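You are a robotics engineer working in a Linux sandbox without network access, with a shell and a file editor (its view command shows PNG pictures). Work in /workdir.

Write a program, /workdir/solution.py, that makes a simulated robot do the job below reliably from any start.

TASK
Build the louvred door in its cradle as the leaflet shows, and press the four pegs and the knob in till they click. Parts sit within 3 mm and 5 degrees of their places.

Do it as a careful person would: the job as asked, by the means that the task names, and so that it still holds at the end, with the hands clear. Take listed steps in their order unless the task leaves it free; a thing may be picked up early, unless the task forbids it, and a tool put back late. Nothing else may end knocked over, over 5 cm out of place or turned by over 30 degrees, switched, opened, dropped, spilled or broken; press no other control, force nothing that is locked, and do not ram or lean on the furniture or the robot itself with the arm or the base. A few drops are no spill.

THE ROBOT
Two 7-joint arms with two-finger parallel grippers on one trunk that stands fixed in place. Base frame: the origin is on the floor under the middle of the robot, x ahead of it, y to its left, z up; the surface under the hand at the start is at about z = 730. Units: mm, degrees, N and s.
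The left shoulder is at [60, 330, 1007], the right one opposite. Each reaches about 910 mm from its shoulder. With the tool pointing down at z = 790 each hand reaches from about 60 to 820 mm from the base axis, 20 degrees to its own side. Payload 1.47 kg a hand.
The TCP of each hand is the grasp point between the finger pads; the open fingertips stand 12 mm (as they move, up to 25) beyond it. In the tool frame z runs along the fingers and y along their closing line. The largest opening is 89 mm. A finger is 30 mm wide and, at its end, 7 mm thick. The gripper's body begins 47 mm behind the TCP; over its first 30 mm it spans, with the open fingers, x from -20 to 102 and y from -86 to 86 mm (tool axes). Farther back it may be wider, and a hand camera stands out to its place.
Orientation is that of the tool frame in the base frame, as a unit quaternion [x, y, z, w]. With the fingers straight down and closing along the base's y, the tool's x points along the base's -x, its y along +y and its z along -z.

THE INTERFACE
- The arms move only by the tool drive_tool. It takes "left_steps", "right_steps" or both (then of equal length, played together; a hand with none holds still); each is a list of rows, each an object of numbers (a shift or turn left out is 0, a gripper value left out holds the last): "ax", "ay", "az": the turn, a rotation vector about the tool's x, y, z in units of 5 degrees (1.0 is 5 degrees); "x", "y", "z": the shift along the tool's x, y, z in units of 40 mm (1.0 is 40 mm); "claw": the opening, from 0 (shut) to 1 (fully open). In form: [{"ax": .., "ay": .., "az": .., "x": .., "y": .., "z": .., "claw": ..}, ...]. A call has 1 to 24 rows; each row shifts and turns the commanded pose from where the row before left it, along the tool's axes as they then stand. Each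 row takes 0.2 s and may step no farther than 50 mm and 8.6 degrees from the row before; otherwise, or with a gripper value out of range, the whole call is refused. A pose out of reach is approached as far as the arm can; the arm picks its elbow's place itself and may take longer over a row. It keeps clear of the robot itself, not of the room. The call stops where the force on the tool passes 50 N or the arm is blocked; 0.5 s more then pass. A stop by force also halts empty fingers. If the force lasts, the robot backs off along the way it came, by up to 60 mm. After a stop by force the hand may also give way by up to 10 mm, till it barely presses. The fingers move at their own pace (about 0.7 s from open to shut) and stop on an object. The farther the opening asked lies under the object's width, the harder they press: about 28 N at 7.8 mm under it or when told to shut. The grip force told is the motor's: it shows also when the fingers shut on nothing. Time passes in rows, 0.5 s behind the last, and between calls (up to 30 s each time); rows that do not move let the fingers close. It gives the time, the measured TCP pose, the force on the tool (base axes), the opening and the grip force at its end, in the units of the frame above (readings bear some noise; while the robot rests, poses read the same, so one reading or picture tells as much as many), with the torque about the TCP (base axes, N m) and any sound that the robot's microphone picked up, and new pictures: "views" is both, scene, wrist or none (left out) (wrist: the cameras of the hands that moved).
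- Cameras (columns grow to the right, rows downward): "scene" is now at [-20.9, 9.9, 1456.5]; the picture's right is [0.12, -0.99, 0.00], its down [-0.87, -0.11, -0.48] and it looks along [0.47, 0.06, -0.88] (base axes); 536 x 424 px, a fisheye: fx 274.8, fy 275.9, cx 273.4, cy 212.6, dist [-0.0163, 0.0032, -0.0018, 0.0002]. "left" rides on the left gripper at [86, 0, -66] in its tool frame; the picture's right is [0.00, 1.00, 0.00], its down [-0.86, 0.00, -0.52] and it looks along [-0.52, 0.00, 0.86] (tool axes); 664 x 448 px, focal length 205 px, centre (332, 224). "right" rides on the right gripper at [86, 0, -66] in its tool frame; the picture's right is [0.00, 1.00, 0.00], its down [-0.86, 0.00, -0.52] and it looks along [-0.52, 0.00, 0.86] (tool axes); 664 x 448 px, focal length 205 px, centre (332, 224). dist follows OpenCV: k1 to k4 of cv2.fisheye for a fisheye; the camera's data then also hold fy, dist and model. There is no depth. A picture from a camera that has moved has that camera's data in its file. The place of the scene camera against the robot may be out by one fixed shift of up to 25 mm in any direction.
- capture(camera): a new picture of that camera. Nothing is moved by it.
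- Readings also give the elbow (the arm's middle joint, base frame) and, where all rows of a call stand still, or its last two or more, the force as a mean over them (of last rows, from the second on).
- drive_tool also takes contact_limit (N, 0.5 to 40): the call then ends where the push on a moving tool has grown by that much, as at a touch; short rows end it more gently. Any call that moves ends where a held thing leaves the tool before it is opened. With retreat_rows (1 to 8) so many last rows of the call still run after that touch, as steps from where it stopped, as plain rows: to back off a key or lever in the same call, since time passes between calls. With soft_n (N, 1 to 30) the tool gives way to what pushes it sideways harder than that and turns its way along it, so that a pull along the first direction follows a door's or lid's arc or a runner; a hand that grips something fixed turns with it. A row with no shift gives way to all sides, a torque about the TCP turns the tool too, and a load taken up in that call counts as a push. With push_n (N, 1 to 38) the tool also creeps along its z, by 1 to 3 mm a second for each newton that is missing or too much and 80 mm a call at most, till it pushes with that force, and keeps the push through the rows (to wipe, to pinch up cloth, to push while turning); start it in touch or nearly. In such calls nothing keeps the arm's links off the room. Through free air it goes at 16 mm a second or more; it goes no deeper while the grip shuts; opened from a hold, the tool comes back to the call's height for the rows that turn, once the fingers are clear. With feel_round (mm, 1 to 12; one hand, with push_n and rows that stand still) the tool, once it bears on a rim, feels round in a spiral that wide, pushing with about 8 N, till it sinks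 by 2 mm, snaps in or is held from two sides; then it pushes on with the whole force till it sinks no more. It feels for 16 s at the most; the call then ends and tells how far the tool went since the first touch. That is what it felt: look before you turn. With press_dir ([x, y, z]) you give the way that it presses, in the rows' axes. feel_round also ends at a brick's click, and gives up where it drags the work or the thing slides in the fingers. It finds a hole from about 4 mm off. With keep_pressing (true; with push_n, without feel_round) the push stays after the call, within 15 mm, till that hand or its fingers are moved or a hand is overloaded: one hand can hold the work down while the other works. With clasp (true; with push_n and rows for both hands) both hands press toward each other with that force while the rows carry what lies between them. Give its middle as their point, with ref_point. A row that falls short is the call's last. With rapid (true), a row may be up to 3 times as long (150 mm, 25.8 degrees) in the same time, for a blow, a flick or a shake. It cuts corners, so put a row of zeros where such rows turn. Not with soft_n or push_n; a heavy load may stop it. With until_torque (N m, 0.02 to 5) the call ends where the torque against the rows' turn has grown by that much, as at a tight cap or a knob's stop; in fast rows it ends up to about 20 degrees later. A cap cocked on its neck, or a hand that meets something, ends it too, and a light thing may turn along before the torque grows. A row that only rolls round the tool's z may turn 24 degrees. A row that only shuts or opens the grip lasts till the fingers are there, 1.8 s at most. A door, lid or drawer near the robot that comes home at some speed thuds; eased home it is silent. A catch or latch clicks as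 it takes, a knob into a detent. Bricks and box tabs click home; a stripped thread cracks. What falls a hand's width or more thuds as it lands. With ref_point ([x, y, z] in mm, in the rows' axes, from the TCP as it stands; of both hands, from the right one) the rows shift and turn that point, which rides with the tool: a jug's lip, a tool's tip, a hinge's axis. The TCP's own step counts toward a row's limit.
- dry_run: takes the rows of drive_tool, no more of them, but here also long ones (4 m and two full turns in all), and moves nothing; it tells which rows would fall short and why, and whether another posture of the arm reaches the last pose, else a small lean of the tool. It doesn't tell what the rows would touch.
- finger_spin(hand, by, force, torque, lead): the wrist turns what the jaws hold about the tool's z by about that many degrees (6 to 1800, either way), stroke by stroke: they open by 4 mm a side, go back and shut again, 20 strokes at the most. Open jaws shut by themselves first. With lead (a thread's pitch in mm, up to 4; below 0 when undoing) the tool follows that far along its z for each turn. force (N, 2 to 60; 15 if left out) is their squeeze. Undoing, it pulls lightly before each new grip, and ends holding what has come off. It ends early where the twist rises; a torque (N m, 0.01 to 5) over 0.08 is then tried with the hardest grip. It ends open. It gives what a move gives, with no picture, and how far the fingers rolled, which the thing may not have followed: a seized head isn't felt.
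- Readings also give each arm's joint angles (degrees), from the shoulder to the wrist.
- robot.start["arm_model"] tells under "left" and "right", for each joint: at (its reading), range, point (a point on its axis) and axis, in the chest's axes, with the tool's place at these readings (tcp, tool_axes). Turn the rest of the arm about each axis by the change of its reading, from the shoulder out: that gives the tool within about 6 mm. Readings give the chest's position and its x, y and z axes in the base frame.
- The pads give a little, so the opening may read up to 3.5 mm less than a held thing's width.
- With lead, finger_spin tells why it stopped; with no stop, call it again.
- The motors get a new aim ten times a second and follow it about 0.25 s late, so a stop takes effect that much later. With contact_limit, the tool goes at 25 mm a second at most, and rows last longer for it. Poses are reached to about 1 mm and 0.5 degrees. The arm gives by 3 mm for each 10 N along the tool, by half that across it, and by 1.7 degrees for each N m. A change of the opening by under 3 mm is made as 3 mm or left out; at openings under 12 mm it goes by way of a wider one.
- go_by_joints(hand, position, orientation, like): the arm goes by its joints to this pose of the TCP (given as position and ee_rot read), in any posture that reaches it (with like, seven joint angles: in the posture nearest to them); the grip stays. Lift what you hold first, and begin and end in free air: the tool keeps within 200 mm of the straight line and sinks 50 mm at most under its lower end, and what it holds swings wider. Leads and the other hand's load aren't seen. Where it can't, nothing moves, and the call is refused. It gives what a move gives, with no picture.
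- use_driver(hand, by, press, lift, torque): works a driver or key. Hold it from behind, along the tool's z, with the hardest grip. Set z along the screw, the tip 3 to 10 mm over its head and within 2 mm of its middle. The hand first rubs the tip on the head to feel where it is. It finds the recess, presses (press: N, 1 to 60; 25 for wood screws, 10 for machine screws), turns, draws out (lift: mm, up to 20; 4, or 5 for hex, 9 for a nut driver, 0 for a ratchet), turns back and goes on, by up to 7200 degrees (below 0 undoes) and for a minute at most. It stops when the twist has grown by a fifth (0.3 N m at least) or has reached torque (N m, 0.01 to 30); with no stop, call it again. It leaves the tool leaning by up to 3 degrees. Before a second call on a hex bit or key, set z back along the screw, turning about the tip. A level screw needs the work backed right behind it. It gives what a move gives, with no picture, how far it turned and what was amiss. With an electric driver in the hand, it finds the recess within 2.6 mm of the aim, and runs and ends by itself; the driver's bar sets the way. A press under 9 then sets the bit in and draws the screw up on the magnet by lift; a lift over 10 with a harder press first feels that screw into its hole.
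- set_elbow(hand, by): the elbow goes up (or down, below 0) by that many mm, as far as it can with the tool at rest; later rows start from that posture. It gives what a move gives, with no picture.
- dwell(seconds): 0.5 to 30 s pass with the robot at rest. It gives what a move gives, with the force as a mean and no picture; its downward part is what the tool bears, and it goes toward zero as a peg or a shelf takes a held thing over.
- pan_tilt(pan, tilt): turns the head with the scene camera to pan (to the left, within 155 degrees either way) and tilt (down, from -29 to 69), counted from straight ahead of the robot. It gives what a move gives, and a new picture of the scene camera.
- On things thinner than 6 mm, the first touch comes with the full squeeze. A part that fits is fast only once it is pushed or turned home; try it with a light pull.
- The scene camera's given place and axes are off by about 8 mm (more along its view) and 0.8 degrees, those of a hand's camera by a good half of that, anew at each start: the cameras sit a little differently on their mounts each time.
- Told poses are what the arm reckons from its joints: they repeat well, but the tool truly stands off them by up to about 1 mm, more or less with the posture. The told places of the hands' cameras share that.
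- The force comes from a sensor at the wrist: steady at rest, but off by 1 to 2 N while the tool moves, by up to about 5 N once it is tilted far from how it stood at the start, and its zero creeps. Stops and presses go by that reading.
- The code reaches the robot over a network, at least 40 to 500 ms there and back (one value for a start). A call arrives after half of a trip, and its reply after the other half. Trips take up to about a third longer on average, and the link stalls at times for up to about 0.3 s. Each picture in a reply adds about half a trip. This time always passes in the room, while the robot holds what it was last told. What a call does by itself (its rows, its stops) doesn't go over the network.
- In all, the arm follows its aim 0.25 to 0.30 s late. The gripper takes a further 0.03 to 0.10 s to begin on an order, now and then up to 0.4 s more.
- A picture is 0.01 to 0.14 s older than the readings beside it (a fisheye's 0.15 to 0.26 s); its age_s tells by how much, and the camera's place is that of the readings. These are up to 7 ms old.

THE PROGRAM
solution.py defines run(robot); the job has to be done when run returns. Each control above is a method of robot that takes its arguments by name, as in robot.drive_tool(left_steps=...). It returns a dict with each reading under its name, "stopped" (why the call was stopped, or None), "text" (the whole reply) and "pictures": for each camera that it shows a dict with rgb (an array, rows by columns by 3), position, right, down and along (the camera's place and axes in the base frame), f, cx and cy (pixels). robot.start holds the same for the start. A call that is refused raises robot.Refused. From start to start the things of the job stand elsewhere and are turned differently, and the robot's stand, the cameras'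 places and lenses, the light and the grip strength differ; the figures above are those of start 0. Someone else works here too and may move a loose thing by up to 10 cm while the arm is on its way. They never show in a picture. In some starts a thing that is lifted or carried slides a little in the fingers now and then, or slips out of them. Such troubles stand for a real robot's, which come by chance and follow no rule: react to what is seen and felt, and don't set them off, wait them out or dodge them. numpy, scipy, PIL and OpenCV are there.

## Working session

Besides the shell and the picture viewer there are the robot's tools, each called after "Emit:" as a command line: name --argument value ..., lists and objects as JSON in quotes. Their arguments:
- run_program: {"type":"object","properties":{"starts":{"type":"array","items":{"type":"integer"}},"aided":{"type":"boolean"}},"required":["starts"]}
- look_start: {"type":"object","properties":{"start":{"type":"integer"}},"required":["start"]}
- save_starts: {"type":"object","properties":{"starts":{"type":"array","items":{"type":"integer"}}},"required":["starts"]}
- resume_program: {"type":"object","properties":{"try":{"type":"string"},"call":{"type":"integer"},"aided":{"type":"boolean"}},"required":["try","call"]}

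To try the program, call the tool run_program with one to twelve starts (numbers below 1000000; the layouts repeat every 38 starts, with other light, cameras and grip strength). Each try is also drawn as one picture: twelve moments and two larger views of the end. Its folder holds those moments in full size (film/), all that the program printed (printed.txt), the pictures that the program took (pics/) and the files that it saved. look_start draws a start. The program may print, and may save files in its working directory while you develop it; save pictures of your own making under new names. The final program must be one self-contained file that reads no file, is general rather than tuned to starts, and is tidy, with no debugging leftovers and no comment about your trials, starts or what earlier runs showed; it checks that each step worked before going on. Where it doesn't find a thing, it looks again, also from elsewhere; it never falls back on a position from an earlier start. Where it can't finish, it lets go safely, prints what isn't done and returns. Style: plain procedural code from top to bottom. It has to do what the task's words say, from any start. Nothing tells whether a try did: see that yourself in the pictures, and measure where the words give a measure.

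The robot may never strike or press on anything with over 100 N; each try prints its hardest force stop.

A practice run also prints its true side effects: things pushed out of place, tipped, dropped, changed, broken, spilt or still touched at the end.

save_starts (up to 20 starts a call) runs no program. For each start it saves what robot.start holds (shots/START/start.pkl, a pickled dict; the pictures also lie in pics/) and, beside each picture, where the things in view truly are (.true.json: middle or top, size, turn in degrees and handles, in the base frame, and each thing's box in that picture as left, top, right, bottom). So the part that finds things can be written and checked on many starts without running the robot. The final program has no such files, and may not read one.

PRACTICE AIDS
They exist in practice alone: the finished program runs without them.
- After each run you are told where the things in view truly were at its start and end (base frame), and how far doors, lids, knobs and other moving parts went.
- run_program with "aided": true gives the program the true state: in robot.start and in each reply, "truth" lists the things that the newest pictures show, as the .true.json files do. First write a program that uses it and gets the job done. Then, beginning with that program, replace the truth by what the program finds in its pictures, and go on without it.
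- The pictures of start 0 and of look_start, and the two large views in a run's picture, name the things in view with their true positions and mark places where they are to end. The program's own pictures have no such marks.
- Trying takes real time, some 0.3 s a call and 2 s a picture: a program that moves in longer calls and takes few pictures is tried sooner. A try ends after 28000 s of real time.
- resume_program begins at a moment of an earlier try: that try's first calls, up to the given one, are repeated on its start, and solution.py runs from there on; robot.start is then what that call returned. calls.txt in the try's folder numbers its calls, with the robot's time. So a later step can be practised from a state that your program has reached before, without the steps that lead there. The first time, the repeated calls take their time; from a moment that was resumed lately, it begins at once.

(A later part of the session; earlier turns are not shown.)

```bash
cd /workdir && cat src/10_head.py src/30_vision.py
```

```text
"""Builds the louvred door in its cradle: hinge stile, rails, slats, knob stile, four pegs, knob.

The hand cameras find every part by fitting edge models to their pictures. Grasps and arm paths are
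searched against a box model of the bench, and each part is looked at again once it is let go.
Lengths are mm, angles degrees, poses 4 x 4 matrices in the base frame.
"""
import itertools

import cv2
import numpy as np
from scipy.sparse.csgraph import dijkstra
from scipy.spatial.transform import Rotation

HANDS = ('left', 'right')
TABLE = 730.0
BENCH = np.array([[150., -620, 722], [900, 700, 1050]])     # the space in which parts are looked for
X, Y, Z = np.eye(3)

THINGS = []     # the known things: kind and pose, with grip while held and seat once built in
CLUTTER = []    # boxes around things that are no part of the job
MOUNT = {}      # hand -> camera pose in the tool frame
GREY = {}       # hand -> the bench's colour in that camera
ARM = {}        # hand -> kinematic model
GRASPS = {}     # kind of part -> the ways to hold it
STATE = {}      # the robot and its last readings
RANDOM = np.random.default_rng(0)


class Trouble(Exception):
    """A step did not go as planned."""


# ---------------------------------------------------------------- geometry

def turn(vector):
    vector = np.asarray(vector, float)
    return Rotation.from_rotvec(vector.reshape(-1, 3), degrees=True).as_matrix().reshape(vector.shape + (3,))


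def turn_of(R):
    return Rotation.from_matrix(R).as_rotvec(degrees=True)


def frame(R=np.eye(3), p=(0, 0, 0)):
    R, p = np.asarray(R, float), np.asarray(p, float)
    T = np.zeros(np.broadcast_shapes(R.shape[:-2], p.shape[:-1]) + (4, 4))
    T[..., :3, :3], T[..., :3, 3], T[..., 3, 3] = R, p, 1
    return T


def shift(vector):
    return frame(p=vector)


def spin(vector):
    return frame(turn(vector))


def twist(six):
    return frame(turn(six[..., 3:]), six[..., :3])


def inverse(T):
    R = np.swapaxes(T[..., :3, :3], -1, -2)
    return frame(R, -(R @ T[..., :3, 3:])[..., 0])


def apply(T, points):
    return points @ np.swapaxes(T[..., :3, :3], -1, -2) + T[..., None, :3, 3]


def norm(v):
    return np.linalg.norm(v, axis=-1)


def unit(v):
    return v / np.maximum(norm(v), 1e-9)[..., None]


def heading(T):
    return np.degrees(np.arctan2(T[..., 1, 0], T[..., 0, 0]))


def pointing(yaw, pitch=0):
    """A tool that points down, turned by yaw and with its fingers swung forward by pitch."""
    return turn(yaw * Z) @ turn((180 - pitch) * Y)


# ---------------------------------------------------------------- pictures and edge fitting

CAMERA = frame(np.array([Y, turn(-121.07 * Y) @ Z, turn(-31.07 * Y) @ Z]).T, (86.5, 0, -66))


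def make_view(hand, picture, readings):
    axes = Rotation.from_matrix(np.array([picture['right'], picture['down'], picture['along']]).T).as_matrix()
    rgb = picture['rgb']
    view = dict(hand=hand, tool=frame(axes @ CAMERA[:3, :3].T, readings[hand + '_position']), rgb=rgb,
                image=cv2.GaussianBlur(rgb.astype(np.float32), (0, 0), 0.6), f=picture['f'],
                centre=np.array([picture['cx'], picture['cy']]) - 0.5, width=readings[hand + '_grip_width'])
    mask_hand(view)
    return view


def mask_hand(view):
    """Marks the pixels that are free of the hand itself and of the picture's border."""
    rows, columns = view['rgb'].shape[:2]
    grid = np.stack(np.meshgrid(np.arange(0.5, columns, 2), np.arange(0.5, rows, 2)), -1)
    mount = MOUNT[view['hand']]
    far = mount[:3, 3] + 400 * rays(view, grid.reshape(-1, 2)) @ view['tool'][:3, :3]
    frames, half = solids(np.eye(4), gripper_boxes(view['width'])[:-3])
    covered = blocked(mount[:3, 3], far, frames, half + 1.2).reshape(grid.shape[:2])
    view['free'] = np.zeros((rows, columns), bool)
    view['free'][4:-4, 4:-4] = ~covered.repeat(2, 0).repeat(2, 1)[4:rows - 4, 4:columns - 4]


def camera(view):
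    return view['tool'] @ MOUNT[view['hand']]


def rays(view, pixels):
    flat = (pixels - view['centre']) / view['f']
    return unit(np.concatenate([flat, np.ones_like(flat[..., :1])], -1)) @ camera(view)[:3, :3].T


def project(view, points):
    C = camera(view)
    local = (points - C[:3, 3]) @ C[:3, :3]
    return local[..., :2] / np.maximum(local[..., 2:], 1e-3) * view['f'] + view['centre']


def pixel_index(view, pixels):
    rows, columns = view['free'].shape
    return (np.clip(pixels[..., 1] + 0.5, 0, rows - 1).astype(int),
            np.clip(pixels[..., 0] + 0.5, 0, columns - 1).astype(int))


def blocked(eye, points, frames, half):
    """Whether one of the boxes lies between the eye and each point."""
    out = np.zeros(len(points), bool)
    sight = points - eye
    length = norm(sight)
    for T, size in zip(frames, half):
        middle = T[:3, 3] - eye
        near = np.flatnonzero((middle @ middle - (sight @ middle / length) ** 2 < size @ size) & ~out)
        origin, way = -middle @ T[:3, :3], sight[near] @ T[:3, :3] + 1e-9
        first, second = (-size - origin) / way, (size - origin) / way
        enter, leave = np.minimum(first, second).max(1), np.maximum(first, second).min(1)
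        out[near] = (enter < leave) & (enter < 1) & (leave > 0)
    return out


def facing(model, eye, chosen=slice(None)):
    """Which edge samples of a shape show from an eye that is given in the shape's own frame."""
    toward = unit(eye[..., None, :] - model['points'][chosen])
    one, other = (np.sum(toward * model['faces'][chosen, k], -1) for k in (0, 1))
    return np.where(model['smooth'][chosen], one * other < 0, np.maximum(one, other) > 0.1)


def visible(view, things):
    """For each thing, the edge samples that this view can show."""
    eye = camera(view)[:3, 3]
    chosen, points = [], []
    for thing in things:
        model = SHAPES[thing['kind']]
        world = apply(thing['pose'], model['points'])
        shown = facing(model, apply(inverse(thing['pose']), eye[None])[0])
        shown &= thing['view'] is view if 'view' in thing else view['free'][pixel_index(view, project(view, world))]
        chosen.append(np.flatnonzero(shown))
        points.append(world[shown])
    present = {id(t): t for t in [*THINGS, *things] if t.get('view', view) is view}
    frames, half = solids_of(present.values(), 'cores')
    hidden = np.split(blocked(eye, np.concatenate(points), frames, half - 0.6), np.cumsum([len(c) for c in chosen]))
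    return [c[~h] for c, h in zip(chosen, hidden)]


def match_edges(view, thing, chosen, reach):
    """Looks across each sample for the picture's edge: points, normals, offsets (px) and weights."""
    model = SHAPES[thing['kind']]
    points = apply(thing['pose'], model['points'][chosen])
    pixels = project(view, points)
    along = unit(project(view, points + 0.1 * model['tangent'][chosen] @ thing['pose'][:3, :3].T) - pixels)
    across = along[:, ::-1] * (-1, 1)
    steps = np.arange(-reach - 1, reach + 1.01, 0.5)
    lines = []
    for side in (-1, 0, 1):
        at = (pixels[:, None] + steps[:, None] * across[:, None] + side * along[:, None]).astype(np.float32)
        lines.append(cv2.remap(view['image'], at[..., 0], at[..., 1], cv2.INTER_CUBIC, borderMode=cv2.BORDER_REPLICATE))
    profile = sum(lines) / 3
    slope, askew = norm(profile[:, 2:] - profile[:, :-2]), norm(lines[2] - lines[0])[:, 2:-2] / 2
    middle = slope[:, 1:-1]
    peak = (middle >= slope[:, 2:]) & (middle > slope[:, :-2]) & (askew < 0.6 * middle)
    merit = peak * np.sqrt(middle) * np.exp(-(steps[2:-2] / reach) ** 2)
    row, best = np.arange(len(points)), merit.argmax(1) + 1
    before, top, after = slope[row, best - 1], slope[row, best], slope[row, best + 1]
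    offset = steps[best + 1] + 0.25 * np.clip((before - after) / np.minimum(before - 2 * top + after, -1e-6), -1, 1)
    contrast = top / (25 + profile[row, best + 1].mean(1))
    return points, across, offset, np.clip((contrast - 0.025) / 0.075, 0, 1) * (merit.max(1) > 0)


def freedom(things, shifts, turns, pivot=None):
    """Lets things move as one in a fit, by about so many mm and degrees along and about the pivot's axes."""
    pivot = shift(things[0]['pose'][:3, 3]) if pivot is None else pivot
    return things, pivot, np.r_[np.ones(3) * shifts, np.ones(3) * turns]


def fit(views, freedoms, reaches=(4, 3, 2, 1.5), calibrate=False):
    """Moves things, and with calibrate the cameras too, till their edges lie on those in the pictures."""
    things = list({id(t): t for group, _, _ in freedoms for t in group}.values())
    spread = [s for _, _, s in freedoms]
    if calibrate:
        spread += [np.repeat((4, 0.4), 3)] * 2 + [np.repeat((0.3, 0.05), 3)] * len(views)
    spread = np.concatenate(spread)
    total = np.zeros(len(spread))
    for stage, reach in enumerate(reaches):
        if stage % 2 == 0:
            seen = [visible(view, things) for view in views]
        blocks = []
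        for v, view in enumerate(views):
            C = camera(view)
            for thing, chosen in zip(things, seen[v]):
                if len(chosen) < 3:
                    continue
                points, across, offset, weight = match_edges(view, thing, chosen, reach)
                local = (points - C[:3, 3]) @ C[:3, :3]
                pull = np.c_[across, -np.sum(across * local[:, :2], 1) / local[:, 2]] * view['f'] / local[:, 2:]
                pull = pull @ C[:3, :3].T
                movers = [(k, pivot, 1) for k, (group, pivot, _) in enumerate(freedoms) if any(t is thing for t in group)]
                if calibrate:
                    movers.append((len(freedoms) + HANDS.index(view['hand']), C, -1))
                if calibrate and 'view' not in thing:
                    movers.append((len(freedoms) + 2 + v, C, -1))
                jacobian = np.hstack([sign * np.c_[pull @ P[:3, :3], np.radians(np.cross(points - P[:3, 3], pull)) @ P[:3, :3]]
                                      for _, P, sign in movers])
                columns = np.concatenate([6 * k + np.arange(6) for k, _, _ in movers])
                blocks.append((columns, jacobian, offset, weight * SHAPES[thing['kind']]['weight'][chosen]))
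        step = np.zeros(len(spread))
        for scale in (0.6, 0.3, 0.2, 0.2):
            normal, right = np.diag(spread ** -2.0), -total / spread ** 2
            for columns, jacobian, offset, weight in blocks:
                robust = weight / (1 + ((offset - jacobian @ step[columns]) / (scale * reach)) ** 2)
                normal[np.ix_(columns, columns)] += jacobian.T @ (robust[:, None] * jacobian)
                right[columns] += jacobian.T @ (robust * offset)
            step = np.linalg.solve(normal, right)
        total += step
        moves = [twist(six) for six in step.reshape(-1, 6)]
        for (group, pivot, _), move in zip(freedoms, moves):
            for thing in group:
                thing['pose'] = pivot @ move @ inverse(pivot) @ thing['pose']
        if calibrate:
            for hand, move in zip(HANDS, moves[len(freedoms):]):
                MOUNT[hand] = MOUNT[hand] @ move
            for view, move in zip(views, moves[len(freedoms) + 2:]):
                before, view['tool'] = view['tool'], camera(view) @ move @ inverse(MOUNT[view['hand']])
                for finger in [t for t in things if t.get('view') is view]:
                    finger['pose'] = view['tool'] @ inverse(before) @ finger['pose']


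def agreement(views, thing):
    """How much of a thing's edges the pictures bear out, and how much of them is in view."""
    model, hits, total = SHAPES[thing['kind']], 0, 0
    for view in views:
        chosen = visible(view, [thing])[0]
        if len(chosen):
            points, _, offset, contrast = match_edges(view, thing, chosen, 1.5)
            sight = unit(points - camera(view)[:3, 3]) @ thing['pose'][:3, :3]
            weight = model['weight'][chosen] * norm(np.cross(sight, model['tangent'][chosen]))
            hits += np.sum(weight * np.sqrt(contrast) * np.exp(-(offset / 0.9) ** 4))
            total += weight.sum()
    return hits, total


def support(views, thing):
    hits, total = agreement(views, thing)
    return hits / (total + 5)
```

```bash
cd /workdir && cat dev/tail.py dev/lib.py dev/build.py dev/v5.py; ls dev runs | tail -80
```

```text
# ================= development logging
import pickle, copy, time, traceback, os
np.set_printoptions(precision=1, suppress=True, linewidth=200)
_cmd = open('cmd.txt', 'w'); _out = open('out.txt', 'w'); _log = open('log.pkl', 'wb'); D = dict(n=0, tag='', looks=0)
def note(*a, end=' '): _out.write(' '.join(map(str, a)) + end); _out.flush()
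def print(*a): note('\n!!', *a, f"@{D['n']}", end='\n')
def fmt(v): return '(' + ' '.join(f'{x:.1f}' for x in np.ravel(v)) + ')'
def six(T): return np.r_[T[:3, 3], turn_of(T[:3, :3])]
def tilt_of(T): return f"{np.degrees(np.arccos(np.clip(-T[2,2],-1,1))):.0f}"
def _wrap(f):
    name = f.__name__[1:]; inner = globals()[name]
    globals()[name] = lambda *a, **k: f(inner, *a, **k)
@_wrap
def _command(inner, name, **k):
    D['n'] += 1
    try: return inner(name, **k)
    finally:
        r = STATE['readings']; st = r.get('stopped')
        for l in r['text'].split('\n'):
            if 'heard' in l: note('<' + l[:40] + '>')
        if st and 'changed by as much' not in st: note(f"[stop@{D['n']} {st[:60]}]")
        if k.get('feel_round'): note('<' + ' '.join(l for l in r['text'].split('\n') if not l.startswith(('left', 'right', 'clock', 'chest', 'head')))[:230] + '>')
        h = k.get('hand') or ('left' if 'left_steps' in k else 'right'); _cmd.write(f"{D['n']} {r['clock']:.0f} {name[:2]} {h[0]} {fmt(r[h+'_position'])} w{r[h+'_grip_width']} f{fmt(r[h+'_force'])} {k.get('contact_limit','')} {(st or '')[:50]}\n"); _cmd.flush()
        if r.get('truth'): D['truth'] = r['truth']
@_wrap
def _look(inner, hand):
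    v = inner(hand); D['view'] = v; D['looks'] += 1
    pickle.dump(dict(n=D['n'], tag=D['tag'], hand=hand, tool=v['tool'], width=v['width'], f=v['f'], centre=v['centre'], told=tool_pose(hand), png=cv2.imencode('.png', v['rgb'])[1],
                     mount=dict(MOUNT), grey=dict(GREY), things=copy.deepcopy([{a: b for a, b in t.items() if a != 'views'} for t in THINGS]), truth=STATE['readings'].get('truth')), _log); _log.flush()
    return v
def stock(): return ' '.join(f"{k[:7]}:{len(all_of(k))}" for k in COUNTS if len(all_of(k)) != COUNTS[k])
@_wrap
def _survey(inner):
    D['tag'] = 'survey'; t = time.process_time(); inner(); note(f"survey t={STATE['readings']['clock']:.0f} cpu={time.process_time()-t:.0f} cradle{fmt(the('cradle')['pose'][:2,3])}", stock(), end='\n')
@_wrap
def _survey_closely(inner, kind):
    D['tag'] = 'close'; inner(kind); note('close', stock(), [int(100 * t.get('merit', 0)) for t in loose(kind)])
@_wrap
def _pick(inner, plan):
    p = plan['part']; D['tag'] = 'pick ' + p['kind']
    note(f"| {plan['hand'][0].upper()} c{plan['cost']:.0f} w{plan['width']:.0f} t{tilt_of(p['pose']@plan['tool'])}>{tilt_of(plan['place'])}")
    r = inner(plan); D['tag'] = 'grip ' + p['kind']; note(f"g{reading(plan['hand'],'grip_width'):.1f}" if r else 'replan'); return r
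@_wrap
def _check_part(inner, hand, part):
    try: d = inner(hand, part); note(f"d{d:.1f}"); return d
    finally: note(f"m{100*merit([D['view']], part):.0f}@{D['n']}")
@_wrap
def _check_grip(inner, part, views):
    g = part['grip']; inner(part, views); P = shift(part['pads'])
    d = six(inverse(P) @ part['grip'] @ inverse(g) @ P)
    if abs(d).max() > 1.5: note('h' + fmt(d[[0, 2, 4]]) + f"@{D['n']}")
    m = support(views[-1:], part)
    if m < 0.4: note(f"s{100*m:.0f}@{D['n']}")
_ctl = open('ctl.txt', 'w')
def _where(part, berth):
    mouth, way = mouth_pose(berth, part['kind']); tip = SHAPES[part['kind']]['boxes'][..., 2].min() * Z
    rel = inverse(mouth) @ part['pose'] @ inverse(berth['turned']); e = apply(rel, tip[None])[0] - tip
    return fmt(e * (1, 1, -1)) + (fmt(six(rel)[3:]) if 'stile' in part['kind'] else '')
@_wrap
def _line_up(inner, part, berth, aside):
    n = D['n']; inner(part, berth, aside); _ctl.write(f"{part['kind'][:4]} {part['hand']} {D['n']-n} {aside} {_where(part, berth)}\n"); _ctl.flush()
@_wrap
def _tap(inner, part, berth, aside):
    D['tap'] = 1; r = inner(part, berth, aside); D['tap'] = 0
    note(('T' if r else 't') + _where(part, berth)); return r
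@_wrap
def _advance(inner, part, berth, depth, step, limit):
    if D.get('tap') == 2: note('~' + _where(part, berth))
    inner(part, berth, depth, step, limit)
    if D.get('tap'):
        D['tap'] = 2
        if 'stile' in part['kind'] and depth_in(part, berth) < berth['push'] - 1.5: note('~' + _where(part, berth))
@_wrap
def _feel_slide(inner, part, berth):
    g = part['grip']; inner(part, berth); note('felt' + fmt((part['grip'] - g)[[0, 2], 3]))
@_wrap
def _glide(inner, hand, goal, step=25, limit=None):
    r = inner(hand, goal, step, limit)
    if r > 3 and step != 2 and limit != 4: note(f"short{r:.0f}@{D['n']}")
    return r
@_wrap
def _check_seat(inner, hand, part, seat):
    D['tag'] = 'seat ' + part['kind']
    try: d = inner(hand, part, seat); note(f"p{d:.1f}"); return d
    finally: note(f"m{100*merit([D['view']], part):.0f}@{D['n']}")
@_wrap
def _press_home(inner, part):
    note('| press'); inner(part)
@_wrap
def _set_opening(inner, hand, width):
    r = inner(hand, width)
    if width == 0 and reading(hand, 'grip_width') > 44: note(f"{hand[0].upper()} t{tilt_of(tool_pose(hand))} w{reading(hand, 'grip_width'):.1f}")
    return r
@_wrap
def _do_step(inner, kind, seat, owner):
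    k = [i for i, s in enumerate(STEPS) if s[1] is seat][0]
    pickle.dump((THINGS, CLUTTER, MOUNT, GREY, {a: b for a, b in STATE.items() if a != 'robot' and a != 'readings'}, ARM, k), open(f"state{D['n']}.pkl", 'wb'))
    note(f"{k} {kind[:7]}@{D['n']}"); inner(kind, seat, owner); note(f"t={STATE['readings']['clock']:.0f}", end='\n')
@_wrap
def _run(inner, robot):
    t = time.time()
    try:
        if RESUME:
            T, C, M, G, S, A, k = pickle.load(open(RESUME, 'rb')); THINGS[:] = T; CLUTTER[:] = C; MOUNT.update(M); GREY.update(G); STATE.update({'looked closely': False, **S}); ARM.update(A)
            for p in built(): p['seat'] = [s[1] for s in STEPS if np.allclose(s[1], p['seat'], atol=2)][0]
            D['n'] = int(RESUME.split('state')[1][:-4]); STATE.update(robot=robot, readings=robot.start); work(STEPS[k:UPTO], None)
        else:
            del STEPS[UPTO:]; inner(robot)
    except Exception: note(traceback.format_exc()[-700:])
    note(f"end t={STATE['readings']['clock']:.0f} real={time.time()-t:.0f} cpu={time.process_time():.0f} looks={D['looks']}", end='\n')
# loads the source parts into this namespace, for offline work
import glob, pickle, time, sys, os
for _f in sorted(glob.glob('/workdir/src/*.py')): exec(compile(open(_f).read(), _f, 'exec'))
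np.set_printoptions(precision=2, suppress=True, linewidth=200)
def six(T): return np.r_[T[:3, 3], Rotation.from_matrix(T[:3, :3]).as_rotvec(degrees=True)]
def old_views(path):
    for h in HANDS: MOUNT[h] = CAMERA.copy()
    L = pickle.load(open(path, 'rb'))
    return [make_view(h, p, r) for h, r, p in L], L
def draw(view, things=None, sc=2, col=(0, 255, 0), mask=True, gain=1):
    things = THINGS if things is None else things
    rgb = (255 * (view['rgb'] / 255) ** (1 / gain)).astype(np.uint8)
    im = cv2.resize(rgb[..., ::-1], None, fx=sc, fy=sc, interpolation=cv2.INTER_CUBIC)
    if mask:
        m = cv2.resize(view['free'].astype(np.uint8), None, fx=sc, fy=sc, interpolation=cv2.INTER_NEAREST)
        im[cv2.morphologyEx(m, cv2.MORPH_GRADIENT, np.ones((2, 2), np.uint8)) > 0] = (255, 0, 255)
    if things:
        for t, c in zip(things, visible(view, things)):
            for q in project(view, apply(t['pose'], SHAPES[t['kind']]['points'][c])):
                x, y = np.round((q + 0.5) * sc - 0.5).astype(int); im[y:y + 1 + (sc > 2), x:x + 1 + (sc > 2)] = col
    return im
def sheet(ims, nc, path='viz/a.png', rot=True):
    ims = [np.ascontiguousarray(i[::-1, ::-1]) if rot else i for i in ims]
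    h = max(i.shape[0] for i in ims); w = max(i.shape[1] for i in ims)
    ims = [cv2.copyMakeBorder(i, 0, h - i.shape[0], 0, w - i.shape[1], cv2.BORDER_CONSTANT) for i in ims]
    while len(ims) % nc: ims.append(np.zeros_like(ims[0]))
    cv2.imwrite(path, np.vstack([np.hstack(ims[i:i + nc]) for i in range(0, len(ims), nc)]))
STARTS = (0, 1, 6, 7, 15, 17, 18, 19, 23, 30, 33, 35)
def survey_views(s):
    views, L = old_views(f'runs/009_start{s}/log.pkl'); st = pickle.load(open(f'shots/{s}/start.pkl', 'rb'))
    return views, [make_view(h, st['pictures'][h], st) for h in HANDS], L
def mounts(): return [np.r_[MOUNT[h][:3,3]-CAMERA[:3,3],six(inverse(CAMERA)@MOUNT[h])[3:]] for h in HANDS]
def edge_index(model):
    e = model['edges']; out = []; P = model['points']
    step = 1.5 if (model['round'] or model is SHAPES['finger']) else None
    for st in (3.0, 2.5, 1.5, 2.0):
        ln = norm(e[:, 1] - e[:, 0]); c = np.maximum(np.where(ln < 5, 1, 3), ln // st).astype(int)
        if c.sum() == len(P): return np.repeat(np.arange(len(e)), c)
def edge_obs(views, thing, acc, key=None, reach=2.5):
    model = SHAPES[thing['kind']]; idx = edge_index(model)
    for v in views:
        c = visible(v, [thing])[0]
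        if len(c) < 3: continue
        points, across, offset, weight = match_edges(v, thing, c, reach); C = camera(v)
        local = (points - C[:3, 3]) @ C[:3, :3]
        pull = np.c_[across, -np.sum(across * local[:, :2], 1) / local[:, 2]] * v['f'] / local[:, 2:] @ C[:3, :3].T @ thing['pose'][:3, :3]
        acc.setdefault(key or thing['kind'], []).append(np.c_[idx[c], pull, offset, weight])
def edge_report(acc, key, kind=None, minlen=5, minn=30):
    A = np.concatenate(acc[key]); model = SHAPES[kind or key]
    for k, e in enumerate(model['edges']):
        a = A[A[:, 0] == k]
        if len(a) < minn or norm(e[1] - e[0]) < minlen: continue
        x = np.zeros(3)
        for sc in (2, 1, .5, .4, .4):
            w = a[:, 5] / (1 + ((a[:, 4] - a[:, 1:4] @ x) / sc) ** 2)
            H = a[:, 1:4].T @ (w[:, None] * a[:, 1:4]); x = np.linalg.solve(H + 0.004 * np.trace(H) * np.eye(3) + 1e-9 * np.eye(3), a[:, 1:4].T @ (w * a[:, 4]))
        r = a[:, 4] - a[:, 1:4] @ x; ev = np.linalg.eigvalsh(H)
        print(key, ' '.join(f'{a_:g}' if abs(a_ - b_) < .01 else f'{a_:.0f}..{b_:.0f}' for a_, b_ in zip(e[0].round(1), e[1].round(1))), 'off', x.round(1), f'n={len(a)} sup={np.mean(np.sqrt(a[:,5])*(abs(r)<.8)):.2f} c={ev[1]/max(ev[2],1e-9):.2f}')
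def truth_things(T):
    out = {}
    for i, t in enumerate(T):
        k = {'louvre slat': 'slat', 'tenoned rail': 'rail', 'walnut peg': 'peg'}.get(t['name'], t['name'])
        if 'stile' in k: out[k] = dict(kind=k, pose=frame(turn(((t['yaw'] + 180) % 180 - 90) * Z), t['centre']))
        elif t['tilt'] == 0: out[f'{k} {i}'] = dict(kind=k, pose=frame(turn((t['yaw'] + 90) * Z), t['centre']))
    return out

def compare(T):
    out = []; used = set()
    for t in T:
        k = {'louvre slat': 'slat', 'tenoned rail': 'rail', 'walnut peg': 'peg'}.get(t['name'], t['name'])
        c = [(norm(x['pose'][:3, 3] - t['centre']), i) for i, x in enumerate(THINGS) if x['kind'] == k]
        d, i = min(c) if c else (999, -1)
        if d < 8: used.add(i)
        if d > 2.2: out.append(f"{k}{t['centre']}t{t['tilt']} d={d:.1f}")
    return out, [(x['kind'], x['pose'][:3, 3].round().tolist(), round(float(x['pose'][2, 2]), 1), round(float(x.get('merit', 0)), 2)) for i, x in enumerate(THINGS) if i not in used and x['kind'] in COLOURS and x['kind'] != 'knob']
def world(s):
    views, op, L = survey_views(s); m, g, T = pickle.load(open(f'dev/w{s}.pkl', 'rb')); MOUNT.update(m); GREY.update(g); THINGS[:] = T
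    [mask_hand(v) for v in views]; return views, L
def crop(view, thing, half=70, sc=2, **kw):
    im = draw(view, [thing], sc=sc, **kw); c = (project(view, thing['pose'][:3, 3]) * sc).astype(int); h = half * sc
    im = cv2.copyMakeBorder(im, h, h, h, h, cv2.BORDER_CONSTANT); c = np.clip(c, 0, np.array(im.shape[1::-1]) - 2 * h)
    return im[c[1]:c[1] + 2 * h, c[0]:c[0] + 2 * h]
def topmap(sc=0.6, view=None):
    im = np.zeros((int(780 * sc), int(1340 * sc), 3), np.uint8)
    px = lambda p: np.stack([(710 - p[..., 1]) * sc, (920 - p[..., 0]) * sc], -1).astype(np.int32)
    for lo, hi in sorted(CLUTTER, key=lambda b: b[1][2]):
        c = cv2.applyColorMap(np.uint8([[np.clip((hi[2] - 730) / 250 * 255, 0, 255)]]), cv2.COLORMAP_JET)[0, 0].tolist()
        cv2.rectangle(im, px(np.array(lo)).tolist(), px(np.array(hi)).tolist(), c, -1)
    for F, h in zip(*solids_of(THINGS)):
        cv2.polylines(im, [cv2.convexHull(px(apply(F, np.array(list(itertools.product((-1, 1), repeat=3))) * h)))], True, (255, 255, 255), 1)
    return im
def load_log(run):
    out = []
    with open(glob.glob(f'runs/{run}*/log.pkl')[0], 'rb') as f:
        while True:
            try: out.append(pickle.load(f))
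            except Exception: return out
def entry(L, n): return min(L, key=lambda e: abs(e['n'] - n))
def restore(e):
    import copy
    MOUNT.update(e['mount']); GREY.update(e['grey']); THINGS[:] = copy.deepcopy(e['things'])
    rgb = cv2.imdecode(e['png'], 1)
    v = dict(hand=e['hand'], tool=e['tool'].copy(), rgb=rgb, image=cv2.GaussianBlur(rgb.astype(np.float32), (0, 0), 0.6), f=e['f'], centre=e['centre'], width=e['width'])
    mask_hand(v); STATE['readings'] = {e['hand'] + '_position': e['told'][:3, 3], e['hand'] + '_ee_rot': Rotation.from_matrix(e['told'][:3, :3]).as_quat(), e['hand'] + '_grip_width': e['width']}
    globals()['look'] = lambda hand: v
    return v
def zoom(view, point, half=60, sc=5, things=None, gain=1.2):
    im = draw(view, things, sc=sc, mask=False, gain=gain); c = (project(view, point) * sc).astype(int); h = half * sc
    im = cv2.copyMakeBorder(im, h, h, h, h, cv2.BORDER_CONSTANT); c = np.clip(c, 0, np.array(im.shape[1::-1]) - 2 * h)
    return im[c[1]:c[1] + 2 * h, c[0]:c[0] + 2 * h]
import sys, glob
s = ''.join(open(f).read() for f in sorted(glob.glob('/workdir/src/*.py')))
a = dict(x.split('=') for x in sys.argv[2:])
if sys.argv[1:2] == ['dev']:
    s += f"\nRESUME = {a.get('resume')!r}; UPTO = {a.get('upto', 99)}\n" + open('/workdir/dev/tail.py').read()
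    if 'extra' in a: s += open(a['extra']).read()
compile(s, 'solution.py', 'exec'); open('/workdir/solution.py', 'w').write(s)
# python dev/v5.py RUN half n1 n2 ... : crops round the part being worked on, plain and with the model
exec(open('dev/lib.py').read())
L=load_log(sys.argv[1]); half=int(sys.argv[2]); top=[]; bottom=[]; ns=sys.argv[3:]
sc=max(1,min(5,1700//(2*half*len(ns))))
for n in ns:
    e=entry(L,int(n)); v=restore(e); nxt=L[min(L.index(e)+1,len(L)-1)] if False else None
    kind=e['tag'].split(' ',1)[-1]
    p=(held() or sorted(all_of(kind),key=lambda t:norm(t['pose'][:3,3]-apply(v['tool'],60*Z[None])[0])) or [None])[0]
    c=p['pose'][:3,3] if p else apply(v['tool'],60*Z[None])[0]
    print(e['n'],e['tag'],e['hand'],c.round())
    top.append(zoom(v,c,half,sc,[])); bottom.append(zoom(v,c,half,sc,None))
sheet(top+bottom,len(ns))
t2.py
t3.py
t4.py
t5.py
t6.py
t7.py
t8.py
t9.py
tail.py
up.py
v1.py
v2.py
v3.py
v4.py
v5.py
vis0.py
w0.pkl
w1.pkl
w15.pkl
w17.pkl
w18.pkl
w19.pkl
w23.pkl
w30.pkl
w33.pkl
w35.pkl
w6.pkl
w7.pkl
x1.py
x2.py
x_pic.pkl
x_tcp.pkl
xc.pkl
xr.pkl

runs:
002_start1
004_start0
005_start0
006_start0
007_start0
008_start0
009_start0
009_start1
009_start15
009_start17
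009_start18
009_start19
009_start23
009_start30
009_start33
009_start35
009_start6
009_start7
010_start0
011_start0
012_start0
013_start0
014_start0
015_start0
016_start0
017_start0
018_start0
019_start0
020_start0
021_start0
022_start0
022_start1
022_start2
022_start3
022_start4
022_start5
022_start8
022_start9
023_start0
024_start0
025_start1
026_start1
027_start1
028_start1
```

```bash
cd /workdir && cat src/40_find.py
```

```text
# ---------------------------------------------------------------- finding things

def edge_map(view):
    """For eight directions, how well each pixel would do for an edge that runs that way."""
    if 'edges' not in view:
        dx, dy = (cv2.Sobel(view['image'], -1, *order) / 8 for order in ((1, 0), (0, 1)))
        doubled = np.sum((dx + 1j * dy) ** 2, axis=2)
        slope = np.sqrt(doubled) / (25 + view['image'].mean(2))
        edges = cv2.Canny((1e4 * slope.real).astype(np.int16), (1e4 * slope.imag).astype(np.int16), 350, 600, L2gradient=True)
        layers = []
        for k in range(8):
            wanted = (edges > 0) & (np.cos(np.angle(doubled) - np.pi * (k / 4 + 1)) > 0.77)
            near = np.exp(-(cv2.distanceTransform((~wanted).astype(np.uint8), cv2.DIST_L2, 3) / 2) ** 2)
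            layers.append(near - 0.7 * cv2.blur(near, (21, 21)) - 0.1)
        view['edges'] = np.array(layers, np.float16)
    return view['edges']


def evidence(view, points, tangents, masked=True):
    pixels = project(view, points)
    way = project(view, points + tangents) - pixels
    layer = np.round(np.arctan2(way[..., 1], way[..., 0]) * 8 / np.pi).astype(int) % 8
    at = pixel_index(view, pixels)
    return edge_map(view)[(layer, *at)].astype(float) * (view['unexplained'][at] if masked else 1)


def pose_scores(views, kind, poses, count, masked=True):
    """How well about count edge samples of a shape at each of these poses agree with the pictures."""
    model = SHAPES[kind]
    chosen = slice(0, None, max(1, len(model['points']) // count) | 1)
    points, tangents = apply(poses, model['points'][chosen]), model['tangent'][chosen] @ poses[:, :3, :3].transpose(0, 2, 1)
    total, back, weight = np.zeros(len(poses)), inverse(poses), model['weight'][chosen] ** (0 if masked else 1)
    for view in views:
        shown = facing(model, apply(back, camera(view)[None, :3, 3])[:, 0], chosen)
        which, sample = np.nonzero(shown)
        total += np.bincount(which, weight[sample] * evidence(view, points[shown], tangents[shown], masked), len(poses))
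    return total / weight.sum()


def fingers_in(view):
    pad = shift((0, view['width'] / 2, fingertip(view['width'])))
    return [dict(kind='finger', view=view, pose=view['tool'] @ spin(side * Z) @ pad) for side in (0, 180)]


def calibrate_on_fingers(views):
    """Finds how each hand camera sits on its mount from where it sees that hand's fingers."""
    for hand, (reach, step) in itertools.product(HANDS, ((12, 1.5), (1.5, 0.5))):
        offsets = shift(list(itertools.product(np.arange(-reach, reach + 0.1, step), repeat=3)))
        scores = sum(pose_scores([v], 'finger', v['tool'] @ inverse(offsets) @ inverse(v['tool']) @ finger['pose'], 40, False)
                     for v in views if v['hand'] == hand for finger in fingers_in(v))
        MOUNT[hand] = offsets[scores.argmax()] @ MOUNT[hand]
    fit(views, [freedom(sum(map(fingers_in, views), []), 1e-3, 1e-3)], (2, 1.5), calibrate=True)
    for view in views:
        mask_hand(view)


def mask_known(view):
    """Marks the pixels that lie on no edge of a known thing."""
    known = np.zeros(view['free'].shape, np.uint8)
    for thing, chosen in zip(THINGS, visible(view, THINGS) if THINGS else []):
        model = SHAPES[thing['kind']]
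        points = model['points'][chosen] + np.array([-1, 0, 1])[:, None, None] * model['tangent'][chosen]
        known[pixel_index(view, project(view, apply(thing['pose'], points)))] = 1
    view['unexplained'] = view['free'] & (cv2.dilate(known, np.ones((3, 3))) == 0)


def flat_lines(view, shortest):
    """The straight edges of a picture that no known thing accounts for."""
    if 'lines' not in view:
        found = cv2.createLineSegmentDetector(scale=1.0).detect(view['image'][..., 0].astype(np.uint8))[0]
        view['lines'] = np.zeros((0, 2, 2)) if found is None else found.reshape(-1, 2, 2).astype(float)
    lines = view['lines'][norm(view['lines'][:, 1] - view['lines'][:, 0]) > shortest]
    return lines[view['unexplained'][pixel_index(view, along_lines(lines, 8))].mean(1) > 0.45]


def along_lines(lines, count):
    return lines[:, :1] + ((np.arange(count) + 0.5) / count)[:, None] * (lines[:, 1:] - lines[:, :1])


def space_lines(views, shortest):
    """Straight edges in space from pairs of pictures, best first, and their scores in all the pictures."""
    flat = [flat_lines(view, shortest) for view in views]
    sights = [rays(view, lines) for view, lines in zip(views, flat)]
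    planes = [unit(np.cross(s[:, 0], s[:, 1])) for s in sights]
    eyes = [camera(view)[:3, 3] for view in views]
    found, sources = [np.zeros((0, 2, 3))], [np.zeros((0, 2), int)]
    for i, j in itertools.combinations(range(len(views)), 2):
        depth = (planes[j] @ (eyes[j] - eyes[i])) / (sights[i] @ planes[j].T + 1e-9)
        height = eyes[i][2] + depth * sights[i][..., 2:]
        likely = np.all((depth > 40) & (height > BENCH[0, 2]) & (height < BENCH[1, 2]), axis=1)
        a, b = np.nonzero(likely & (abs(planes[i] @ planes[j].T) < 0.98))
        lines = eyes[i] + depth[a, :, b][..., None] * sights[i][a]
        start, way = flat[j][b, :1], flat[j][b, 1:] - flat[j][b, :1]
        span = np.sort(np.sum((project(views[j], lines) - start) * way, -1) / np.sum(way * way, -1), axis=1)
        shared = np.minimum(span[:, 1], 1) - np.maximum(span[:, 0], 0)
        good = (shared > 0.5 * np.maximum(span[:, 1] - span[:, 0], 1)) & np.all((lines > BENCH[0]) & (lines < BENCH[1]), axis=(1, 2))
        found.append(lines[good])
        sources.append(np.c_[a[good] + 10000 * i, b[good] + 10000 * j])
    lines, sources = np.concatenate(found), np.concatenate(sources)
    points, tangents = along_lines(lines, 6), unit(lines[:, 1:] - lines[:, :1])
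    scores = sum(np.maximum(evidence(view, points, tangents).mean(1), -0.1) for view in views)
    used, kept = set(), []
    for k in np.argsort(-scores)[:np.sum(scores > 1.2)]:
        if not used.issuperset(sources[k]):
            kept.append(k)
        used.update(sources[k])
    return lines[kept], scores[kept]


def line_frames(starts, ends, hints):
    way = unit(ends - starts)
    side = unit(np.cross(hints, way) + 1e-6 * np.cross(Y, way))
    return frame(np.stack([side, np.cross(way, side), way], -1), starts)


def poses_on_lines(kind, lines):
    """Poses that lay one of a shape's long edges on one of the lines."""
    model = SHAPES[kind]
    length = norm(model['edges'][:, 1] - model['edges'][:, 0])
    edges, anchors = model['edges'][length > 0.6 * length.max()][::16 if model['round'] else 1], []
    for anchor in np.concatenate([line_frames(edges[:, k], edges[:, 1 - k], edges[:, 2]) for k in (0, 1)]):
        if not any(abs(model['flips'] @ anchor - other)[:, :3, 2:].max(axis=(1, 2)).min() < 0.01 for other in anchors):
            anchors.append(anchor)
    share = norm(lines[:, 1] - lines[:, 0]) / length.max()
    lines = lines[(share > 0.25) & (share < (2.2 if model['round'] else 1.15))][:300]
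    ends = np.concatenate([line_frames(lines[:, k], lines[:, 1 - k], Z) for k in (0, 1)])
    rolls = spin(np.arange(0, 360, 30 if model['round'] else 15)[:, None] * Z)
    return ((ends[:, None] @ rolls)[:, :, None] @ inverse(np.array(anchors))).reshape(-1, 4, 4)


def upright(poses, height=None):
    places = poses[..., :3, 3] if height is None else poses[..., :3, 3] * (1, 1, 0) + height * Z
    return frame(turn(heading(poses)[..., None] * Z), places)


def lowest(kind, poses):
    frames, half = solids(poses, SHAPES[kind]['boxes'])
    return (frames[..., 2, 3] - np.sum(abs(frames[..., 2, :3]) * half, -1)).min(-1)


def apart(kind, poses, other):
    """How far the ends of a shape at these poses lie from where they are at the other pose, mm."""
    model = SHAPES[kind]
    ends = np.array([model['boxes'][:, 0].min(0), model['boxes'][:, 1].max(0)]) * ((0, 0, 1) if model['round'] else 1)
    ends = np.concatenate([ends, ends * (-1, 1, 1)])
    return norm(apply(poses, ends)[..., None, :, :] - apply(other @ model['flips'], ends)).max(-1).min(-1)


def overlap(kind, poses):
    """How deep a shape at these poses runs into known things. Parts may stand in the blocks."""
    others = [t for t in THINGS if 'block' not in kind + t['kind'] or {kind, t['kind']} <= set(FIXTURES)]
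    return -clearance(solids(poses, SHAPES[kind]['cores']), solids_of(others, 'cores'), 0).min(-1)


def tints(pixels):
    return np.log(pixels + 4) @ np.array([[1, -2, 1], [1, 0, -1], [1 / 3, 1 / 3, 1 / 3]]).T


def measure_grey(views):
    bench = np.array(list(itertools.product(range(300, 650, 10), range(-400, 400, 10), [TABLE + 1])))
    frames, half = solids_of(THINGS)
    for hand in HANDS:
        samples = []
        for view in [v for v in views if v['hand'] == hand]:
            at = pixel_index(view, project(view, bench))
            samples.append(view['image'][at][view['free'][at] & ~blocked(camera(view)[:3, 3], bench, frames, half)])
        GREY[hand] = np.median(tints(np.concatenate(samples)), axis=0)


def colour_map(view, kind):
    """How much each pixel has a part's colour, from 0 to 1."""
    if kind not in view:
        colour, spread = COLOURS[kind]
        view[kind] = np.exp(-0.5 * norm((tints(view['image']) - GREY[view['hand']] - colour) / spread) ** 2).astype(np.float32)
    return view[kind] * view['free']


def colour_sum(views, kind, points):
    return sum(colour_map(view, kind)[pixel_index(view, project(view, points))] for view in views)


def spine(kind, count=9):
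    """Points along a shape's long axis."""
    boxes = SHAPES[kind]['boxes']
    low, high = boxes[:, 0].min(0), boxes[:, 1].max(0)
    return along_lines(np.array([[low, high]]) * (high - low == max(high - low)), count)[0]


def colour_share(views, thing):
    """The share of a part's unhidden length that has the right colour."""
    points, (frames, half) = apply(thing['pose'], spine(thing['kind'], 15)), solids_of(without(thing), 'cores')
    values = [[0]]
    for view in views:
        at = pixel_index(view, project(view, points))
        shown = view['free'][at] & ~blocked(camera(view)[:3, 3], points, frames, half)
        values.append(np.minimum(1, 2.5 * colour_map(view, thing['kind'])[at][shown]))
    return np.concatenate(values).mean()


def poses_on_colour(views, kind):
    """Poses of a small round part around the points that have its colour in several pictures."""
    heights, spots = np.arange(TABLE + 4, BENCH[1, 2], 2), [np.zeros((0, 3))]
    for view in views:
        blurred = cv2.GaussianBlur(colour_map(view, kind), (0, 0), 2)
        sight = rays(view, np.argwhere((blurred == cv2.dilate(blurred, np.ones((7, 7)))) & (blurred > 0.25))[:, ::-1])
        eye = camera(view)[:3, 3]
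        sight = sight[sight[:, 2] < -0.2]
        points = eye + ((heights - eye[2]) / sight[:, 2:])[..., None] * sight[:, None]
        scores = colour_sum(views, kind, points) * np.all((points > BENCH[0]) & (points < BENCH[1]), -1)
        spots.append(points[np.arange(len(points)), (scores - heights / 200).argmax(1)][scores.max(1) > 0.8])
    spots = np.concatenate(spots)
    near = clearance(solids(shift(spots), np.zeros((1, 2, 3))), solids_of(THINGS), 40)[:, 0]
    spots = spots[np.minimum(near, spots[:, 2] - TABLE) < 32]
    spots, seeds = spots[np.argsort(-colour_sum(views, kind, spots))], []
    while len(spots) and len(seeds) < 60:
        seeds.append(spots[0])
        spots = spots[norm(spots - spots[0]) > 6]
    leans = [turn(yaw * Z) @ turn(tilt * X) for tilt, step in ((0, 360), (25, 45), (50, 30), (72, 20), (90, 10), (108, 20), (180, 360))
             for yaw in range(0, 360, step)]
    return (shift(np.reshape(seeds, (-1, 1, 1, 3))) @ frame(leans)[:, None] @ shift(np.arange(-15, 16, 5)[:, None] * Z)).reshape(-1, 4, 4)


def distinct(kind, poses, count):
    out = []
    while len(poses) and len(out) < count:
        out.append(poses[0])
        poses = poses[apart(kind, poses, poses[0]) > 8]
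    return np.reshape(out, (-1, 4, 4))


def best_poses(views, kind, poses, keep):
    """The few distinct poses that, after some nudging, agree best with the pictures."""
    def colour(some):
        return colour_sum(views, kind, apply(some, spine(kind, 5))).mean(1) if kind in COLOURS else np.zeros(len(some))

    def score(some, count):
        return pose_scores(views, kind, some, count) + 0.15 * colour(some) - 2 * (some[:, 2, 2] < 0.9) * ('stile' in kind)

    if kind in COLOURS:
        poses = poses[np.argsort(-colour(poses))[:15000]]
    poses = poses[np.argsort(-score(poses, 30))[:3000]]
    poses = distinct(kind, poses[overlap(kind, poses) < 6], 80)
    extent = abs(SHAPES[kind]['boxes']).max(axis=(0, 1))
    free = np.r_[1, 1, 1, 57 / np.hypot(np.roll(extent, 1), np.roll(extent, 2))] * ((1, 1, 0, 0, 0, 1) if kind in FIXTURES else 1)
    nudges = np.concatenate([np.zeros((1, 6)), np.diag(free), -np.diag(free)])
    for step in (4, 3, 2, 2, 1):
        scores = score((poses[:, None] @ twist(step * nudges)).reshape(-1, 4, 4), 60).reshape(len(poses), len(nudges))
        gain = np.maximum(scores - scores[:, :1], 0)
        poses = poses @ twist(step * gain @ nudges / (gain.max(1, keepdims=True) + 1e-9))
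    return distinct(kind, poses[np.argsort(-score(poses, 120))], keep)


def merit(views, thing):
    """From 0 to 1, how well the pictures bear out a thing's edges and colour."""
    edges = support(views, thing)
    return edges * colour_share(views, thing) ** 0.5 if thing['kind'] in COLOURS else edges


def turn_right_way(views, peg):
    """Turns a lying peg's pose end for end if the pictures show its colour to be wider at the tip than at the head."""
    wider = 0
    for view in views:
        aside = unit(np.cross(apply(inverse(peg['pose']), camera(view)[None, :3, 3])[0], Z))
        points = np.array([z * Z + r * aside for z in range(4, 17, 2) for r in (-5.5, -4.5, 4.5, 5.5)])
        wider += colour_sum([view], 'peg', apply(peg['pose'], points)).sum() - colour_sum([view], 'peg', apply(peg['pose'], -points)).sum()
    if wider < -1 and peg['pose'][2, 2] < 0.5:
        peg['pose'] = peg['pose'] @ spin(180 * X)
        fit(views, [freedom([peg], (3, 3, 0.7), 2)], (3, 2, 1.5))


def rests(thing):
    """Whether a part lies on the bench or touches a known thing."""
    gap = clearance(solids_of([thing]), solids_of(without(thing))).min()
    return min(gap, lowest(thing['kind'], thing['pose']) - TABLE) < (20 if 'stile' in thing['kind'] else 3)


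def search(views, kind, count, least=0.5):
    """Adds up to count things of this kind, as far as the pictures show them."""
    if count < 1:
        return
    model, tried = SHAPES[kind], []
    for view in views:
        mask_known(view)
    poses = poses_on_colour(views, kind) if model['round'] else poses_on_lines(kind, space_lines(views, 12)[0])
    if kind in FIXTURES:
        poses = upright(poses[(poses[:, 2, 2] > 0.985) & (abs(poses[:, 2, 3] - TABLE) < 12)], TABLE)
    else:
        poses = poses[poses[:, 0, 3] < max(t['pose'][0, 3] for t in THINGS if t['kind'] in FIXTURES) + 125]
    poses = poses[lowest(kind, poses) > TABLE - 10]
    for pose in best_poses(views, kind, poses, 20 if model['round'] else 3 + 3 * count):
        thing = dict(kind=kind, pose=pose)
        loose = freedom([thing], (5, 5, 0.1), (0.02, 0.02, 3)) if kind in FIXTURES else freedom([thing], 4, 8)
        fit(views, [loose], (2, 2, 1.5) if model['round'] else (4, 3, 2, 1.5))
        if kind == 'peg':
            turn_right_way(views, thing)
        toppled = 'stile' in kind and thing['pose'][2, 2] < 0.9
        tried.append((merit(views, thing) * (1 if rests(thing) and not toppled else 0.85), thing))
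    for value, thing in sorted(tried, key=lambda pair: -pair[0]):
        if count and value > least and overlap(kind, thing['pose']) < 2:
            thing['merit'] = value
            THINGS.append(thing)
            count -= 1


def take_stock(views, kinds):
    """Adds the parts of these kinds that stand in their places in the blocks."""
    guesses = [dict(kind=kind, pose=the(STORES[kind][0])['pose'] @ pose) for kind in kinds for pose in STORES[kind][1]]
    guesses = [t for t in guesses if all(apart(t['kind'], t['pose'], o['pose']) > 15 for o in all_of(t['kind']))]
    THINGS.extend(guesses)
    fit(views, [freedom([t], (2, 2, 0.5), 2) for t in guesses])
    for t in guesses: t['merit'] = merit(views, t)
    THINGS[:] = without(*[t for t in guesses if merit(views, t) < 0.42])
    return guesses


def bare_bench(view):
    """Marks the pixels that show nothing but the bench, lit or in shadow."""
    redness, warmth, brightness = np.moveaxis(tints(cv2.blur(view['image'], (3, 3))) - GREY[view['hand']], -1, 0)
    grey = (abs(redness) < 0.1) & (abs(warmth) < 0.17) & (brightness > -0.9) & (brightness < 0.3) & view['free']
    return cv2.erode(grey.astype(np.uint8), np.ones((5, 5))) > 0


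def map_clutter(views):
    """Notes as columns what stands on the bench and is no part of the job."""
    for view in views:
        mask_known(view)
    lines, scores = space_lines(views, 6)
    points = along_lines(lines[scores > 1.5], 12).reshape(-1, 3)
    columns = along_lines(np.stack([points, points * (1, 1, 0) + TABLE * Z], 1), 8)
    seen_through = sum(bare_bench(view)[pixel_index(view, project(view, columns))] for view in views).sum(1)
    to_known = clearance(solids(shift(columns), np.zeros((1, 2, 3))), solids_of(THINGS))[..., 0]
    on_bench = (points[:, 0] > the('rail block')['pose'][0, 3] - 80) & (points[:, 2] > TABLE + 14)
    points = points[on_bench & (seen_through < 2) & (to_known[:, 0] > 9) & (to_known.min(1) > 4)]
    tops = {}
    for cell, height in zip(map(tuple, np.round(points[:, :2] / 10) * 10), points[:, 2]):
        tops[cell] = max(tops.get(cell, 0), height)
    CLUTTER[:] = [((x - 4, y - 4, TABLE), (x + 4, y + 4, z)) for (x, y), z in tops.items()]
```

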